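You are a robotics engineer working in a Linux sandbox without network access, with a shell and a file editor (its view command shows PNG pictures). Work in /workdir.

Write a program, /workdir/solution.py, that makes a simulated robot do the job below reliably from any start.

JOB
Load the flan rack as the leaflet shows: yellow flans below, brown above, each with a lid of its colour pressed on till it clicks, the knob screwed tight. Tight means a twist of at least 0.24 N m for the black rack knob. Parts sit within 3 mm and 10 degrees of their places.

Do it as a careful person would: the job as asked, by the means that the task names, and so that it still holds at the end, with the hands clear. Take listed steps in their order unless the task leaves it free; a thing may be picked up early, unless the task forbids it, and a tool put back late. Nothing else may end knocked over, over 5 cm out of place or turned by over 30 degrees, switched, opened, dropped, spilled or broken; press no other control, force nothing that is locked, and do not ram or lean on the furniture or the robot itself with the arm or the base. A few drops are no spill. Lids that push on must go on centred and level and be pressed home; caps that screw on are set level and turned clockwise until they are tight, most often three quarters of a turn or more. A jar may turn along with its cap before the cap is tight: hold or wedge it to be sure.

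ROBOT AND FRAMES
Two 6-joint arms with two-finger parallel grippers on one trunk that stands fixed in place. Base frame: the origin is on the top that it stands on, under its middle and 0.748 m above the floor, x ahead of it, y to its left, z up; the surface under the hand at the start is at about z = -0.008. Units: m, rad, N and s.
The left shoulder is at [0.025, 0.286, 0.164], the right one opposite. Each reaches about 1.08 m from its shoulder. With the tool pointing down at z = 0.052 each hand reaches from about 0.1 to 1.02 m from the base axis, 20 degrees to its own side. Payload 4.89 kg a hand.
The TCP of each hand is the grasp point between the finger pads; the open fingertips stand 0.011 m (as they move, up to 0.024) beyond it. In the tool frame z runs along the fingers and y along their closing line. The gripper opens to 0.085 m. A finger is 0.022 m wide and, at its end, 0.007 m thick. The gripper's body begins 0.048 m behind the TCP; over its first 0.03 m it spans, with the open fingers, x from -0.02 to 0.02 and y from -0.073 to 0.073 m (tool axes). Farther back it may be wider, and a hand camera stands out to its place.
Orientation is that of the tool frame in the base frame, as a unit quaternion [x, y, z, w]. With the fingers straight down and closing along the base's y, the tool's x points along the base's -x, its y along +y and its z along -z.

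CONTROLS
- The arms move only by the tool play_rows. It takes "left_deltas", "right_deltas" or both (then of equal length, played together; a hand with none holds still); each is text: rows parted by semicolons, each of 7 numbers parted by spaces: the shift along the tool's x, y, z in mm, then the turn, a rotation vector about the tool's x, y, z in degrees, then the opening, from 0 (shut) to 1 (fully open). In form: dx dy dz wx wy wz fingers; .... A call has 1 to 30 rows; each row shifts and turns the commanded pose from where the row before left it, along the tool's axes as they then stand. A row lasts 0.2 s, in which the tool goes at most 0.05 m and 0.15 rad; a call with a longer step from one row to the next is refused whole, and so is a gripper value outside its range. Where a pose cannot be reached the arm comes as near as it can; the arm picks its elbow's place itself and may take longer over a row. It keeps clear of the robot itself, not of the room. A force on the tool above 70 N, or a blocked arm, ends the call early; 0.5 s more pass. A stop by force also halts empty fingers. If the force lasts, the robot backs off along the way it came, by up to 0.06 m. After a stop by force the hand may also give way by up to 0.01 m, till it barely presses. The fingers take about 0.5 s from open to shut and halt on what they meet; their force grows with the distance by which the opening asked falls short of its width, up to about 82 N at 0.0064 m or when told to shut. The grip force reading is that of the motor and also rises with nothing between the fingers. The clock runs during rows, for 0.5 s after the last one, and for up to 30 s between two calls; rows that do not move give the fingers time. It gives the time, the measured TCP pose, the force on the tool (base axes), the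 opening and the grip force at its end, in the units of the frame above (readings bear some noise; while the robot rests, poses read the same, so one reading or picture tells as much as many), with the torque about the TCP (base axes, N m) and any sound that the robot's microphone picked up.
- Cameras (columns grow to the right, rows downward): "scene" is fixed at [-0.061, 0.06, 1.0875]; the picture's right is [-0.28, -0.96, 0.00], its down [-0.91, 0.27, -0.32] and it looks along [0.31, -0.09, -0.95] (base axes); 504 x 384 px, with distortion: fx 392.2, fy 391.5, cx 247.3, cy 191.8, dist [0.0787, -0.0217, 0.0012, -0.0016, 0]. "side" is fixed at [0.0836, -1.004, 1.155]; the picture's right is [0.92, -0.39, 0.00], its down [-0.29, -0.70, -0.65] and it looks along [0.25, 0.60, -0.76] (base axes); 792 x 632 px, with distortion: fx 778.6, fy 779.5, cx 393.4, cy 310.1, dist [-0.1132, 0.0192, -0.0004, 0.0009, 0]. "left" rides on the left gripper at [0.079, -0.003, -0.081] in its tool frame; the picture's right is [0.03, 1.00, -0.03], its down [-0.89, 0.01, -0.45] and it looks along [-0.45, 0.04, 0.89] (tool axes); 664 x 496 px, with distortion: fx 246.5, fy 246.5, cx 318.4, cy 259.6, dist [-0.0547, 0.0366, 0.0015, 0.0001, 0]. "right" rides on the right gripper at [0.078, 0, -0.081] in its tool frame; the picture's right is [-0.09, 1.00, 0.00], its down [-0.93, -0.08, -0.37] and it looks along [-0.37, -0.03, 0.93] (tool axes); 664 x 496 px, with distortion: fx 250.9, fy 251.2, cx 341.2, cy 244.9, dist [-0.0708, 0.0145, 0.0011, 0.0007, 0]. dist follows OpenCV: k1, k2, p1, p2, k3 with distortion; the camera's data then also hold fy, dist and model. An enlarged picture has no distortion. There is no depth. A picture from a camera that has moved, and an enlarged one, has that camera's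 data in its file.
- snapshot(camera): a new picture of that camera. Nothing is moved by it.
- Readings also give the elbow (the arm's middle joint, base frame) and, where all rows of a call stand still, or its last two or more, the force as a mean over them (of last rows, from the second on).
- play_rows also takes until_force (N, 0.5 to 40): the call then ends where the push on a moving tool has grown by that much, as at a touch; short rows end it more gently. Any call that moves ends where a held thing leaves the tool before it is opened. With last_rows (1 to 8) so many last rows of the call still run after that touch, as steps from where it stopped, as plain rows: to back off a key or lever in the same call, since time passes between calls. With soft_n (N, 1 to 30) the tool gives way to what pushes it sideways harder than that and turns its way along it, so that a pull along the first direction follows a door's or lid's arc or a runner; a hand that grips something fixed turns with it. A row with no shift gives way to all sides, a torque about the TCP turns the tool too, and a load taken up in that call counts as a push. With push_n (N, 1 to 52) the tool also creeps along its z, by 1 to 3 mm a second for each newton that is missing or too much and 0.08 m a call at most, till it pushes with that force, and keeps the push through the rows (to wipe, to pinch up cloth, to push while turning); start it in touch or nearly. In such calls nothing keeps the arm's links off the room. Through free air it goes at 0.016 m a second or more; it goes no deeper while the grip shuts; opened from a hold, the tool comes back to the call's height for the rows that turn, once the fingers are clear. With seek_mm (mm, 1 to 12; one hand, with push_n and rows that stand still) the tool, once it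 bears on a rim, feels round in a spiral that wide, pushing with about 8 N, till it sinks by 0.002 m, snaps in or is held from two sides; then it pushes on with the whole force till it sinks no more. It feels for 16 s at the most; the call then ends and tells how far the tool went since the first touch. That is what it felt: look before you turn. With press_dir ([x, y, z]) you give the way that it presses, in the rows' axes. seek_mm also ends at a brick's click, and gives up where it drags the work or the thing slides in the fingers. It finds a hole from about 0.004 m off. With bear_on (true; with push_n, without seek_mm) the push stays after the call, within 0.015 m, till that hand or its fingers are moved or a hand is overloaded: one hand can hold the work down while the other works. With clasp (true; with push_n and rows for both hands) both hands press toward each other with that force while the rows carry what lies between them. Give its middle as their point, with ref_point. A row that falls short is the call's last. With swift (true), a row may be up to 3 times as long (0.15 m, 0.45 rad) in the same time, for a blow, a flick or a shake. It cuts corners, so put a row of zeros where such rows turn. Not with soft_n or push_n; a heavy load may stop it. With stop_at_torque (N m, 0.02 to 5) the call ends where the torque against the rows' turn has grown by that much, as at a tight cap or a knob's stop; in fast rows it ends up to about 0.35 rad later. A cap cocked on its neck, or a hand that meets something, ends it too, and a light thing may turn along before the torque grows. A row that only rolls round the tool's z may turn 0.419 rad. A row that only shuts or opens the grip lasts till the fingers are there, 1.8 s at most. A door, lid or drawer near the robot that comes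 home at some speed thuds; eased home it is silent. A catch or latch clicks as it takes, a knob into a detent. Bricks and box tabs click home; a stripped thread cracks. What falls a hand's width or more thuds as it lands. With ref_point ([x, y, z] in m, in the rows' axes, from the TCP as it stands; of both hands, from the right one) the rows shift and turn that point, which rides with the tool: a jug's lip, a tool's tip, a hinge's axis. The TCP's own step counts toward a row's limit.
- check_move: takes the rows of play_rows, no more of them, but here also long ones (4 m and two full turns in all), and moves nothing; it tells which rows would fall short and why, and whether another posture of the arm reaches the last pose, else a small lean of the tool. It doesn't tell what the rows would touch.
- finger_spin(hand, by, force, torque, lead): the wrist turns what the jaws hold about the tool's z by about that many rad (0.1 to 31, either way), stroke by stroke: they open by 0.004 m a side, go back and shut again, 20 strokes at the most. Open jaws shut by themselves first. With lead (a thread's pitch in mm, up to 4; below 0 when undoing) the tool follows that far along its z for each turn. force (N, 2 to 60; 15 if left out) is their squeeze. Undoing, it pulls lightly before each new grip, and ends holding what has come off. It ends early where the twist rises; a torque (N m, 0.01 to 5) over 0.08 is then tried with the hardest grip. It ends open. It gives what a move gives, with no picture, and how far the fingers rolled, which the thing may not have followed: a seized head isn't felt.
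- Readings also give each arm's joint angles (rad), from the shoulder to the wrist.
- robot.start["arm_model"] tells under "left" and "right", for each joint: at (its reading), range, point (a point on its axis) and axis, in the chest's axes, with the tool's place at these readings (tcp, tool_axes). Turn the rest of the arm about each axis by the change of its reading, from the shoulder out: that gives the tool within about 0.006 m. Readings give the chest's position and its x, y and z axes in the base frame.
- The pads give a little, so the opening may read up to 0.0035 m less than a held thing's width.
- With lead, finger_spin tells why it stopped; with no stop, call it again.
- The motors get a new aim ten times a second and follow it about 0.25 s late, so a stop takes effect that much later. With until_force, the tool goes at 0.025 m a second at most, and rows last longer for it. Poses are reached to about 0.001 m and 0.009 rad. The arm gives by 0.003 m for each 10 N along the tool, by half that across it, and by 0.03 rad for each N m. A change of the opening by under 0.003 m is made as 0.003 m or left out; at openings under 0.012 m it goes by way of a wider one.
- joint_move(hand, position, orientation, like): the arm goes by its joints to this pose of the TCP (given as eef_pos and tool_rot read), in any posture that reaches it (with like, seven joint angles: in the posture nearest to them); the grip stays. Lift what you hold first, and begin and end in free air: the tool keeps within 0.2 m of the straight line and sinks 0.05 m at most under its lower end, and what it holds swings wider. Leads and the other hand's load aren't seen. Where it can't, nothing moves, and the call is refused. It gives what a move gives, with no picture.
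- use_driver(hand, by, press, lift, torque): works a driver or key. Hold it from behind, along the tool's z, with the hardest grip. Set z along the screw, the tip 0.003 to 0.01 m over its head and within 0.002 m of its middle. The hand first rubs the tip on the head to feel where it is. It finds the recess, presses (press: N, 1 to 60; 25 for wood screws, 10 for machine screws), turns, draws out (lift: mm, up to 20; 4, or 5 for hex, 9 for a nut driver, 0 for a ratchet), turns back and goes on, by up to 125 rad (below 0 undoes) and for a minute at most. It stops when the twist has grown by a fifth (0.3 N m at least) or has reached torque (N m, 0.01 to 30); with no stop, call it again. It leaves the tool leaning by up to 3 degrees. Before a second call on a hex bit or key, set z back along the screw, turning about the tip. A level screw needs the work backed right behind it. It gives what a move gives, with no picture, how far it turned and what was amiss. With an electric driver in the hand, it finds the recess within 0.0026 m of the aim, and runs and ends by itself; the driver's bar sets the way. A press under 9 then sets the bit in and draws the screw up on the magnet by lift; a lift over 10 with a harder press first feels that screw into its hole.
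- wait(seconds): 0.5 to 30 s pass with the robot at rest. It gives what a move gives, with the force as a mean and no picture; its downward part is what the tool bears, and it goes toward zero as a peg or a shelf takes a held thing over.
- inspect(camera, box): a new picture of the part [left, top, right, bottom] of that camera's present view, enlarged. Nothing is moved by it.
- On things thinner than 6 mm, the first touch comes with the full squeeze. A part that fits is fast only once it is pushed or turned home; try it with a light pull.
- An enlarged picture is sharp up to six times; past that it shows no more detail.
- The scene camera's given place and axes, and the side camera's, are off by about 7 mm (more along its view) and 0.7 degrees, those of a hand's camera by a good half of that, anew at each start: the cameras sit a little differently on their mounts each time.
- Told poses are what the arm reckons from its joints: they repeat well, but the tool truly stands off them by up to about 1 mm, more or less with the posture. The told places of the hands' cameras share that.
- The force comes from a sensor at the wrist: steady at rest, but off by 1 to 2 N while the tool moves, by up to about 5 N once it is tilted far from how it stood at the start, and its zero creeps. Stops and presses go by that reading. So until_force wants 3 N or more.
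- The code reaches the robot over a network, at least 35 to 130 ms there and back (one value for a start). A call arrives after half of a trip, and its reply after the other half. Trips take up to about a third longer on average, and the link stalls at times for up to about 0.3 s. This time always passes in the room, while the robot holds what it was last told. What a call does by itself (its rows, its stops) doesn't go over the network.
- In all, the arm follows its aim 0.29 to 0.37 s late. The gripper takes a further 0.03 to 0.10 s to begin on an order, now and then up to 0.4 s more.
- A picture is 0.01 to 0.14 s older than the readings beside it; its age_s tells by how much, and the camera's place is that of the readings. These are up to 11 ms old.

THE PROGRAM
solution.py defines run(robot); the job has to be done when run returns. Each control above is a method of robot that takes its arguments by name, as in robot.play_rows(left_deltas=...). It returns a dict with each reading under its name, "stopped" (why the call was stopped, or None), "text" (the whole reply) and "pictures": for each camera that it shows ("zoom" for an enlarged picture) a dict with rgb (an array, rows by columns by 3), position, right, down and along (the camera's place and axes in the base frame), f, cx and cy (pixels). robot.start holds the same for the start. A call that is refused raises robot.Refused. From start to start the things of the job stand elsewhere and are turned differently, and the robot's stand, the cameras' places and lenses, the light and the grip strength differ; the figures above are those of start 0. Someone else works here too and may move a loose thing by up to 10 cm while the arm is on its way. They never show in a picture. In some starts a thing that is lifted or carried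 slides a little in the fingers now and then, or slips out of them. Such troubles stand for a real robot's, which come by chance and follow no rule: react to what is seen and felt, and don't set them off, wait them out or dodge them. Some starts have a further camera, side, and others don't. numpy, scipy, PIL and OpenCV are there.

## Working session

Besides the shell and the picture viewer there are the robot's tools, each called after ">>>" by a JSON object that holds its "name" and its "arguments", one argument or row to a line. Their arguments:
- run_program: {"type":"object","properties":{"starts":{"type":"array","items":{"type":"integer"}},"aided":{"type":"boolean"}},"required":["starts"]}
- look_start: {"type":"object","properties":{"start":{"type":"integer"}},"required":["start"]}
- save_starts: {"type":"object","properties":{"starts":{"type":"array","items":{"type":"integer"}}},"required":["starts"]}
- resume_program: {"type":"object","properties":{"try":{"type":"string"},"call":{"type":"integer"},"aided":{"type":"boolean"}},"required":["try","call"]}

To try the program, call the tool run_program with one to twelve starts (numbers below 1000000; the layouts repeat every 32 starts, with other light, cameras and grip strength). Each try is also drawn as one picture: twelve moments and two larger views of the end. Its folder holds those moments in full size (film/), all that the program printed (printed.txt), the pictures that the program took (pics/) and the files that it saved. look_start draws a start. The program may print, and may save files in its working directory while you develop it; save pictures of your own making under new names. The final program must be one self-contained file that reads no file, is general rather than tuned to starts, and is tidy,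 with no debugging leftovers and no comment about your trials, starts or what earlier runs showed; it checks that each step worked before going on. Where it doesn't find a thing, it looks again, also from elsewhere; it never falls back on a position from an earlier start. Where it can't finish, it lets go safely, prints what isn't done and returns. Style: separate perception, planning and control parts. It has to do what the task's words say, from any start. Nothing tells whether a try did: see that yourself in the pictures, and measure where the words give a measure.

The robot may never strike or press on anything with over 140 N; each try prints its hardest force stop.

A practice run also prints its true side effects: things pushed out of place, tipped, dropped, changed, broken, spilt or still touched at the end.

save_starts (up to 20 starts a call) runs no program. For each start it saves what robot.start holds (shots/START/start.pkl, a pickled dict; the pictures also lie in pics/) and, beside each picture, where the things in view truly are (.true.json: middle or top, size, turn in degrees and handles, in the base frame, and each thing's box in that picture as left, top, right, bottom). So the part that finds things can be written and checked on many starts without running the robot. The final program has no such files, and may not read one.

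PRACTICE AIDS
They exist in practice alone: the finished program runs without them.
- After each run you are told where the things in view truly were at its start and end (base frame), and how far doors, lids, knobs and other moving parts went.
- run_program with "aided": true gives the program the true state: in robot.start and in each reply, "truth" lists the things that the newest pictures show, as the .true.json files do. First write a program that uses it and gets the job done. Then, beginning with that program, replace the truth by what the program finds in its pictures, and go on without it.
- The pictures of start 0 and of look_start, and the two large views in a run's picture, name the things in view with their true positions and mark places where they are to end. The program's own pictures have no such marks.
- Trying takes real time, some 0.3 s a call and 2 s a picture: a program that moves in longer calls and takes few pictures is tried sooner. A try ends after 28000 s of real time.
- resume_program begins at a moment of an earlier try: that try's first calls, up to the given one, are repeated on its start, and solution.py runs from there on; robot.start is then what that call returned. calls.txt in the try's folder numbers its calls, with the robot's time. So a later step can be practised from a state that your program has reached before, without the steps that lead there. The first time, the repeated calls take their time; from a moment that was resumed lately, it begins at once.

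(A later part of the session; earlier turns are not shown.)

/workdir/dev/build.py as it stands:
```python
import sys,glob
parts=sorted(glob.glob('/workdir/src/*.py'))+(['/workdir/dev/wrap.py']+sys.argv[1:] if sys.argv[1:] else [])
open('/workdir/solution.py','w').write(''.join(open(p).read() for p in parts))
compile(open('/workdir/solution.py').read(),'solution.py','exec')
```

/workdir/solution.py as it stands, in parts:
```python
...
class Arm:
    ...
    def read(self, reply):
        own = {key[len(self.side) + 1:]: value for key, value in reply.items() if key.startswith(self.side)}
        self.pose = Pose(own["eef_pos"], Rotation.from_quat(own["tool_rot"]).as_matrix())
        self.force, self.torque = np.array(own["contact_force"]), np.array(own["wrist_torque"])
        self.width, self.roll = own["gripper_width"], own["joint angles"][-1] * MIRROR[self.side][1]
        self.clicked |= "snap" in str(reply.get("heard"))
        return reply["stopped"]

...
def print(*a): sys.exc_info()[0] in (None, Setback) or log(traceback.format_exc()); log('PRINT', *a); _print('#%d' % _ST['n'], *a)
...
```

>>> {"name": "run_program", "arguments": {
  "starts": [5,6,20,22,23,31]
}}

```text
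start 5: the program ran to its end; ended at 1132 s after 528 calls; force stops 0; side effects: none; picture: runs/041_start5/film.png
truly, at the start (base frame, m): rack foot middle [0.233, -0.017, 0.074], turned -172.0 degrees; three-cup tier middle [0.487, 0.332, 0.027], turned 31.0 degrees; three-cup tier middle [0.588, -0.326, 0.027], turned -107.0 degrees; egg flan middle [0.32, 0.292, 0.026], turned -100.0 degrees; egg flan middle [0.329, 0.19, 0.026], turned -85.0 degrees; egg flan middle [0.315, 0.108, 0.026], turned -5.0 degrees; coffee flan middle [0.218, 0.314, 0.026], turned 152.0 degrees; coffee flan middle [0.251, 0.235, 0.026], turned 10.0 degrees; coffee flan middle [0.2, 0.156, 0.026], turned -168.0 degrees; spoked lid guard middle [0.429, 0.095, 0.008], turned -82.0 degrees; yellow flan lid middle [0.207, -0.247, 0.005], turned -52.0 degrees; yellow flan lid middle [0.301, -0.275, 0.011], turned 175.0 degrees; yellow flan lid middle [0.375, -0.256, 0.011], turned 171.0 degrees; brown flan lid middle [0.34, -0.364, 0.011], turned -93.0 degrees; brown flan lid middle [0.289, -0.17, 0.011], turned -93.0 degrees; brown flan lid middle [0.355, -0.147, 0.011], turned -7.0 degrees
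truly, at the end (base frame, m): rack foot middle [0.133, -0.019, 0.074], turned -161.0 degrees; three-cup tier middle [0.14, -0.011, 0.038], turned -41.0 degrees; three-cup tier middle [0.588, -0.326, 0.027], turned -107.0 degrees; egg flan middle [0.162, 0.015, 0.036], turned -70.0 degrees; egg flan middle [0.32, -0.02, 0.02], turned -83.0 degrees; egg flan middle [0.147, -0.061, 0.036], turned -55.0 degrees; coffee flan middle [0.218, 0.314, 0.026], turned 152.0 degrees; coffee flan middle [0.251, 0.235, 0.026], turned 10.0 degrees; coffee flan middle [0.2, 0.156, 0.026], turned -168.0 degrees; spoked lid guard middle [0.429, 0.095, 0.008], turned -82.0 degrees; yellow flan lid middle [0.207, -0.247, 0.005], turned -52.0 degrees; yellow flan lid middle [0.301, -0.275, 0.011], turned 175.0 degrees; yellow flan lid middle [0.375, -0.256, 0.011], turned 171.0 degrees; brown flan lid middle [0.34, -0.364, 0.011], turned -93.0 degrees; brown flan lid middle [0.289, -0.17, 0.011], turned -93.0 degrees; brown flan lid middle [0.355, -0.147, 0.011], turned -7.0 degrees
#64 carried to (134.9 -19.9 -0.5 y37.2 l0.0)
#171 Setback: the yellow flan cannot go onto the rack as it is held
#231 Setback: the yellow flan cannot go onto the rack as it is held
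#289 Setback: the yellow flan cannot go onto the rack as it is held
#348 Setback: the yellow flan cannot go onto the rack as it is held
#406 Setback: the yellow flan cannot go onto the rack as it is held
#464 Setback: the yellow flan cannot go onto the rack as it is held
#522 Setback: the yellow flan cannot go onto the rack as it is held
#528 Not done: yellow flan not on the rack; yellow lid not on the rack; tier not on the rack; brown flan not on the rack; brown lid not on the rack; guard not on the rack; knob not on the rack

start 6: the program ran to its end; ended at 1203 s after 533 calls; force stops 0; side effects: none; picture: runs/041_start6/film.png
truly, at the start (base frame, m): rack foot middle [0.26, 0.011, 0.071], turned -104.0 degrees; three-cup tier middle [0.565, 0.237, 0.023], turned 121.0 degrees; three-cup tier middle [0.383, -0.336, 0.023], turned 23.0 degrees; egg flan middle [0.297, 0.345, 0.023], turned -81.0 degrees; egg flan middle [0.305, 0.266, 0.023], turned -24.0 degrees; egg flan middle [0.356, 0.165, 0.023], turned 28.0 degrees; coffee flan middle [0.396, 0.226, 0.023], turned 18.0 degrees; coffee flan middle [0.411, 0.298, 0.023], turned -134.0 degrees; coffee flan middle [0.231, 0.157, 0.026], turned -165.0 degrees; spoked lid guard middle [0.43, 0.067, 0.005], turned -113.0 degrees; yellow flan lid middle [0.131, -0.295, 0.008], turned 171.0 degrees; yellow flan lid middle [0.238, -0.23, 0.008], turned 157.0 degrees; yellow flan lid middle [0.157, -0.226, 0.008], turned 35.0 degrees; brown flan lid middle [0.211, -0.313, 0.008], turned -169.0 degrees; brown flan lid middle [0.267, -0.145, 0.008], turned 36.0 degrees; brown flan lid middle [0.179, -0.099, 0.008], turned 165.0 degrees
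truly, at the end (base frame, m): rack foot middle [0.165, 0.019, 0.071], turned -104.0 degrees; three-cup tier middle [0.162, 0.03, 0.035], turned 15.0 degrees; three-cup tier middle [0.162, 0.03, 0.089], turned 15.0 degrees; egg flan middle [0.154, 0.063, 0.032], turned 99.0 degrees; egg flan middle [0.134, -0.012, 0.032], turned -144.0 degrees; egg flan middle [0.209, 0.007, 0.032], turned 28.0 degrees; coffee flan middle [0.133, -0.013, 0.087], turned 17.0 degrees; coffee flan middle [0.153, 0.063, 0.087], turned 145.0 degrees; coffee flan middle [0.208, 0.008, 0.087], turned -166.0 degrees; spoked lid guard middle [0.165, 0.02, 0.125], turned -103.0 degrees; yellow flan lid middle [0.134, -0.012, 0.051], turned 171.0 degrees; yellow flan lid middle [0.209, 0.007, 0.051], turned 156.0 degrees; yellow flan lid middle [0.154, 0.063, 0.051], turned 94.0 degrees; brown flan lid middle [0.208, 0.008, 0.106], turned -171.0 degrees; brown flan lid middle [0.133, -0.013, 0.106], turned 55.0 degrees; brown flan lid middle [0.153, 0.063, 0.106], turned 165.0 degrees
#60 carried to (165.8 20.2 -4.4 y104.7 l0.0)
#236 Setback: the yellow lid cannot go onto the rack as it is held
#533 The rack is loaded and the knob is tight.

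start 20: the program ran to its end; ended at 1419 s after 602 calls; force stops 0; side effects: none; picture: runs/041_start20/film.png
truly, at the start (base frame, m): rack foot middle [0.239, 0.049, 0.074], turned -98.0 degrees; three-cup tier middle [0.491, 0.34, 0.026], turned -15.0 degrees; three-cup tier middle [0.486, -0.336, 0.026], turned 89.0 degrees; egg flan middle [0.194, 0.217, 0.026], turned -116.0 degrees; egg flan middle [0.334, 0.368, 0.026], turned -102.0 degrees; egg flan middle [0.316, 0.279, 0.026], turned -12.0 degrees; coffee flan middle [0.236, 0.406, 0.026], turned -69.0 degrees; coffee flan middle [0.297, 0.16, 0.026], turned -138.0 degrees; coffee flan middle [0.213, 0.311, 0.026], turned -119.0 degrees; spoked lid guard middle [0.381, 0.037, 0.007], turned -119.0 degrees; yellow flan lid middle [0.098, -0.28, 0.004], turned -177.0 degrees; yellow flan lid middle [0.222, -0.291, 0.011], turned -154.0 degrees; yellow flan lid middle [0.162, -0.094, 0.011], turned -18.0 degrees; brown flan lid middle [0.289, -0.261, 0.011], turned -90.0 degrees; brown flan lid middle [0.281, -0.172, 0.011], turned -132.0 degrees; brown flan lid middle [0.277, -0.076, 0.011], turned 83.0 degrees
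truly, at the end (base frame, m): rack foot middle [0.144, 0.025, 0.074], turned -99.0 degrees; three-cup tier middle [0.156, 0.023, 0.038], turned -100.0 degrees; three-cup tier middle [0.14, 0.035, 0.093], turned 21.0 degrees; egg flan middle [0.116, -0.01, 0.035], turned 74.0 degrees; egg flan middle [0.129, 0.067, 0.035], turned 17.0 degrees; egg flan middle [0.189, 0.016, 0.035], turned -94.0 degrees; coffee flan middle [0.189, 0.017, 0.091], turned -69.0 degrees; coffee flan middle [0.116, -0.011, 0.091], turned -49.0 degrees; coffee flan middle [0.128, 0.067, 0.091], turned -148.0 degrees; spoked lid guard middle [0.144, 0.025, 0.13], turned -100.0 degrees; yellow flan lid middle [0.189, 0.016, 0.055], turned 151.0 degrees; yellow flan lid middle [0.129, 0.067, 0.055], turned -94.0 degrees; yellow flan lid middle [0.116, -0.01, 0.055], turned -69.0 degrees; brown flan lid middle [0.189, 0.017, 0.11], turned -92.0 degrees; brown flan lid middle [0.116, -0.011, 0.11], turned -93.0 degrees; brown flan lid middle [0.128, 0.067, 0.11], turned 82.0 degrees
#60 carried to (143.6 23.5 -1.8 y111.8 l0.0)
#165 Setback: the yellow flan cannot go onto the rack as it is held
#223 Setback: the fingers met something on the way to the yellow flan
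#602 The rack is loaded and the knob is tight.

start 22: the program ran to its end; ended at 1036 s after 461 calls; force stops 0; side effects: none; picture: runs/041_start22/film.png
truly, at the start (base frame, m): rack foot middle [0.245, -0.091, 0.068], turned -93.0 degrees; three-cup tier middle [0.489, 0.21, 0.021], turned -159.0 degrees; three-cup tier middle [0.5, -0.436, 0.021], turned -31.0 degrees; egg flan middle [0.328, 0.176, 0.021], turned -61.0 degrees; egg flan middle [0.223, 0.165, 0.021], turned 167.0 degrees; egg flan middle [0.318, 0.05, 0.021], turned 20.0 degrees; coffee flan middle [0.231, 0.272, 0.021], turned -147.0 degrees; coffee flan middle [0.328, 0.27, 0.021], turned 92.0 degrees; coffee flan middle [0.223, 0.06, 0.021], turned -163.0 degrees; spoked lid guard middle [0.416, -0.03, 0.004], turned -107.0 degrees; yellow flan lid middle [0.313, -0.403, 0.007], turned -14.0 degrees; yellow flan lid middle [0.195, -0.352, 0.007], turned -31.0 degrees; yellow flan lid middle [0.196, -0.248, 0.007], turned 163.0 degrees; brown flan lid middle [0.214, -0.429, 0.007], turned 164.0 degrees; brown flan lid middle [0.299, -0.339, 0.007], turned 9.0 degrees; brown flan lid middle [0.305, -0.267, 0.007], turned 78.0 degrees
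truly, at the end (base frame, m): rack foot middle [0.174, -0.072, 0.068], turned -89.0 degrees; three-cup tier middle [0.168, -0.081, 0.033], turned 151.0 degrees; three-cup tier middle [0.185, -0.072, 0.086], turned -89.0 degrees; egg flan middle [0.152, -0.11, 0.03], turned -158.0 degrees; egg flan middle [0.152, -0.035, 0.03], turned 47.0 degrees; egg flan middle [0.217, -0.072, 0.03], turned 36.0 degrees; coffee flan middle [0.218, -0.071, 0.083], turned -145.0 degrees; coffee flan middle [0.152, -0.034, 0.083], turned 49.0 degrees; coffee flan middle [0.153, -0.11, 0.083], turned -138.0 degrees; spoked lid guard middle [0.173, -0.071, 0.121], turned -126.0 degrees; yellow flan lid middle [0.152, -0.035, 0.049], turned 105.0 degrees; yellow flan lid middle [0.217, -0.072, 0.049], turned -31.0 degrees; yellow flan lid middle [0.152, -0.11, 0.049], turned 42.0 degrees; brown flan lid middle [0.218, -0.071, 0.102], turned 164.0 degrees; brown flan lid middle [0.153, -0.11, 0.102], turned 18.0 degrees; brown flan lid middle [0.152, -0.034, 0.102], turned 136.0 degrees
#63 carried to (150.0 -73.7 -4.4 y-3.2 l0.0)
#461 The rack is loaded and the knob is tight.

start 23: the program ran to its end; ended at 1372 s after 614 calls; force stops 0; side effects: none; picture: runs/041_start23/film.png
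truly, at the start (base frame, m): rack foot middle [0.246, -0.049, 0.075], turned -91.0 degrees; three-cup tier middle [0.497, 0.263, 0.026], turned 29.0 degrees; three-cup tier middle [0.502, -0.394, 0.026], turned -54.0 degrees; egg flan middle [0.269, 0.179, 0.026], turned 78.0 degrees; egg flan middle [0.178, 0.107, 0.026], turned 5.0 degrees; egg flan middle [0.161, 0.276, 0.026], turned 93.0 degrees; coffee flan middle [0.299, 0.26, 0.026], turned 5.0 degrees; coffee flan middle [0.292, 0.11, 0.026], turned -146.0 degrees; coffee flan middle [0.187, 0.205, 0.026], turned 2.0 degrees; spoked lid guard middle [0.39, -0.01, 0.007], turned -101.0 degrees; yellow flan lid middle [0.26, -0.426, 0.01], turned -107.0 degrees; yellow flan lid middle [0.213, -0.332, 0.01], turned -123.0 degrees; yellow flan lid middle [0.194, -0.256, 0.01], turned -128.0 degrees; brown flan lid middle [0.348, -0.387, 0.01], turned 60.0 degrees; brown flan lid middle [0.302, -0.312, 0.01], turned 3.0 degrees; brown flan lid middle [0.294, -0.193, 0.014], turned 3.0 degrees
truly, at the end (base frame, m): rack foot middle [0.147, -0.051, 0.075], turned -93.0 degrees; three-cup tier middle [0.142, -0.041, 0.094], turned 27.0 degrees; three-cup tier middle [0.159, -0.052, 0.038], turned -93.0 degrees; egg flan middle [0.122, -0.09, 0.035], turned -22.0 degrees; egg flan middle [0.127, -0.01, 0.035], turned 95.0 degrees; egg flan middle [0.193, -0.054, 0.035], turned 92.0 degrees; coffee flan middle [0.127, -0.011, 0.091], turned -34.0 degrees; coffee flan middle [0.193, -0.054, 0.091], turned -147.0 degrees; coffee flan middle [0.123, -0.09, 0.091], turned 91.0 degrees; spoked lid guard middle [0.147, -0.052, 0.131], turned -95.0 degrees; yellow flan lid middle [0.127, -0.01, 0.055], turned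 22.0 degrees; yellow flan lid middle [0.193, -0.054, 0.055], turned -125.0 degrees; yellow flan lid middle [0.122, -0.09, 0.055], turned 121.0 degrees; brown flan lid middle [0.123, -0.09, 0.111], turned 89.0 degrees; brown flan lid middle [0.193, -0.054, 0.111], turned 2.0 degrees; brown flan lid middle [0.127, -0.011, 0.111], turned -46.0 degrees
#64 carried to (147.4 -49.8 -1.7 y-2.0 l0.0)
#179 Setback: the yellow flan cannot go onto the rack as it is held
#333 Setback: the tier cannot go onto the rack as it is held
#614 The rack is loaded and the knob is tight.

start 31: the program ran to its end; ended at 1096 s after 514 calls; force stops 0; side effects: none; picture: runs/041_start31/film.png
truly, at the start (base frame, m): rack foot middle [0.23, 0.025, 0.07], turned -5.0 degrees; three-cup tier middle [0.548, 0.317, 0.021], turned -83.0 degrees; three-cup tier middle [0.564, -0.305, 0.021], turned -81.0 degrees; egg flan middle [0.362, 0.33, 0.02], turned 121.0 degrees; egg flan middle [0.234, 0.278, 0.02], turned 164.0 degrees; egg flan middle [0.239, 0.17, 0.02], turned 119.0 degrees; coffee flan middle [0.363, 0.251, 0.02], turned -121.0 degrees; coffee flan middle [0.328, 0.172, 0.02], turned 34.0 degrees; coffee flan middle [0.248, 0.343, 0.02], turned 173.0 degrees; spoked lid guard middle [0.424, 0.083, 0.002], turned -94.0 degrees; yellow flan lid middle [0.215, -0.233, 0.004], turned -161.0 degrees; yellow flan lid middle [0.315, -0.161, 0.004], turned 82.0 degrees; yellow flan lid middle [0.208, -0.164, 0.004], turned 68.0 degrees; brown flan lid middle [0.342, -0.322, 0.004], turned 149.0 degrees; brown flan lid middle [0.248, -0.344, 0.007], turned 89.0 degrees; brown flan lid middle [0.332, -0.247, 0.004], turned 129.0 degrees
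truly, at the end (base frame, m): rack foot middle [0.131, 0.024, 0.07], turned -6.0 degrees; three-cup tier middle [0.636, 0.323, 0.021], turned -84.0 degrees; three-cup tier middle [0.133, 0.035, 0.033], turned -8.0 degrees; egg flan middle [0.299, -0.02, 0.014], turned 77.0 degrees; egg flan middle [0.137, 0.069, 0.03], turned -176.0 degrees; egg flan middle [0.168, -0.004, 0.03], turned 62.0 degrees; coffee flan middle [0.363, 0.251, 0.02], turned -121.0 degrees; coffee flan middle [0.328, 0.172, 0.02], turned 34.0 degrees; coffee flan middle [0.248, 0.343, 0.02], turned 173.0 degrees; spoked lid guard middle [0.424, 0.083, 0.002], turned -94.0 degrees; yellow flan lid middle [0.215, -0.233, 0.004], turned -161.0 degrees; yellow flan lid middle [0.315, -0.161, 0.004], turned 82.0 degrees; yellow flan lid middle [0.208, -0.164, 0.004], turned 68.0 degrees; brown flan lid middle [0.342, -0.322, 0.004], turned 149.0 degrees; brown flan lid middle [0.248, -0.344, 0.007], turned 89.0 degrees; brown flan lid middle [0.332, -0.247, 0.004], turned 129.0 degrees
#60 carried to (132.1 23.7 -7.9 y84.3 l0.0)
#108 Setback: the tier is not where it was
#218 Setback: the yellow flan cannot go onto the rack as it is held
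#220 Setback: the yellow flan slipped out of the fingers
#274 Setback: the yellow flan cannot go onto the rack as it is held
#334 Setback: the yellow flan cannot go onto the rack as it is held
#392 Setback: the yellow flan cannot go onto the rack as it is held
#450 Setback: the yellow flan cannot go onto the rack as it is held
#508 Setback: the yellow flan cannot go onto the rack as it is held
#514 Not done: yellow flan not on the rack; yellow lid not on the rack; tier not on the rack; brown flan not on the rack; brown lid not on the rack; guard not on the rack; knob not on the rack
```

```bash
cd /workdir; grep -n "RACK\|POST\|    rack\|PICK\|twist =\|hold " runs/041_start22/dev.txt | cut -c1-110 | head -30; for s in 6 20 22 23; do echo $s; grep "twist =\|hold \|knob over" runs/041_start$s/dev.txt; grep -c snap runs/041_start$s/dev.txt; done
```

```text
25:  RACK (244.7 -91.0 -4.4 y0.0 l0.0) 0.69
36:  POST (245.1 -90.9 -4.4 y-3.2 l0.0) 0.979 0.63
89:  RACK (173.8 -71.3 -4.4 y0.0 l0.0) 0.67
98:  POST (174.2 -70.8 -4.4 y1.2 l0.0) 0.976 0.68
121:== PICK tier left (484.8 219.9 -4.4 y50.9 l0.0) cpu 57
137:    rack (174.5 -69.8 -4.4 y1.2 l0.0) 0.93
145:    rack (174.8 -69.9 -4.4 y1.2 l0.0) 0.65
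151:== PICK yellow flan right (317.8 49.7 1.6 y-0.0 l0.0) cpu 66
167:    rack (173.5 -71.1 -4.4 y1.1 l0.0) 0.65
175:    rack (173.5 -70.9 -4.4 y1.4 l0.0) 0.65
179:== PICK yellow flan left (328.4 176.6 1.6 y-0.0 l0.0) cpu 69
195:    rack (174.2 -71.0 -4.4 y1.6 l0.0) 0.67
203:    rack (174.3 -71.3 -4.4 y1.7 l0.0) 0.61
206:== PICK yellow flan left (223.0 164.7 1.6 y0.0 l0.0) cpu 72
222:    rack (174.4 -70.7 -4.4 y1.8 l0.0) 0.58
230:    rack (174.3 -70.6 -4.4 y1.7 l0.0) 0.54
235:== PICK yellow lid right (195.9 -352.4 1.6 y0.0 l0.0) cpu 75
252:    rack (174.1 -70.9 -4.4 y1.3 l0.0) 0.60
262:== PICK yellow lid right (196.3 -248.0 1.6 y0.0 l0.0) cpu 80
277:    rack (173.9 -71.2 -4.4 y1.4 l0.0) 0.65
286:    rack (173.9 -71.3 -4.4 y1.3 l0.0) 0.60
292:== PICK yellow lid right (313.6 -402.7 1.6 y0.0 l0.0) cpu 84
307:    rack (174.0 -70.9 -4.4 y1.1 l0.0) 0.76
316:    rack (174.0 -70.8 -4.4 y1.1 l0.0) 0.74
322:== PICK tier right (494.5 -444.9 -4.4 y59.6 l0.0) cpu 87
337:    rack (173.5 -70.7 -4.4 y1.3 l0.0) 0.79
345:    rack (173.5 -70.8 -4.4 y1.2 l0.0) 0.55
351:== PICK brown flan left (230.6 272.1 1.6 y-0.0 l0.0) cpu 95
367:    rack (174.9 -70.9 -4.4 y1.2 l0.0) 0.68
375:    rack (175.1 -71.0 -4.4 y1.2 l0.0) 0.58
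6
    knob over guard 1.8
    knob over guard -0.8
    knob over guard -1.9
    hold right (185.7 -45.0 32.6 y-65.4 t44.0) cl 3.8 cost -15.8
    hold left (212.7 68.9 31.9 y46.6 t48.0) cl 8.4 cost -21.7
    twist =0.48
6
20
    knob over guard 4.0
    knob over guard 0.8
    knob over guard 0.4
    hold right (170.2 -38.4 34.3 y-61.0 t48.0) cl 6.0 cost -18.9
    hold left (187.2 77.3 34.3 y51.0 t48.0) cl 8.0 cost -21.2
    twist =0.61
6
22
    knob over guard 3.6
    knob over guard -0.1
    hold right (206.5 -127.7 31.2 y-59.2 t48.0) cl 7.5 cost -21.4
    hold left (204.8 -14.3 31.2 y60.8 t48.0) cl 7.0 cost -21.2
    twist =0.64
6
23
    knob over guard 4.0
    knob over guard 0.8
    knob over guard 1.3
    hold right (179.8 -111.3 34.5 y-54.9 t48.0) cl 5.3 cost -17.7
    hold left (184.4 6.4 34.5 y57.1 t48.0) cl 8.0 cost -22.0
    twist =0.51
6
```

```bash
cd /workdir; cp -r src dev/src_042; python dev/build.py; md5sum solution.py; awk 'length>120' solution.py | wc -l; python - <<'E'
import ast,re,collections
s=open('/workdir/solution.py').read(); t=ast.parse(s)
c=collections.Counter(re.findall(r'[A-Za-z_]\w*',s))
names={n.name for n in ast.walk(t) if isinstance(n,(ast.FunctionDef,ast.ClassDef))}|{n.id for n in ast.walk(t) if isinstance(n,ast.Name) and isinstance(n.ctx,ast.Store)}|{(a.asname or a.name) for n in ast.walk(t) if isinstance(n,(ast.Import,ast.ImportFrom)) for a in n.names}
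print([n for n in names if c[n]<2])
E
grep -n "open(\|pickle\|print(" solution.py
```

```text
45a262025bce83cb8c7a0899f2a216c7  solution.py
0
['__str__', '__matmul__']
1566:                print(f"Setback: {trouble}")
1571:        print("Not done: " + "; ".join(undone) if undone else "The rack is loaded and the knob is tight.")
1618:                print(f"While withdrawing: {trouble}")
```

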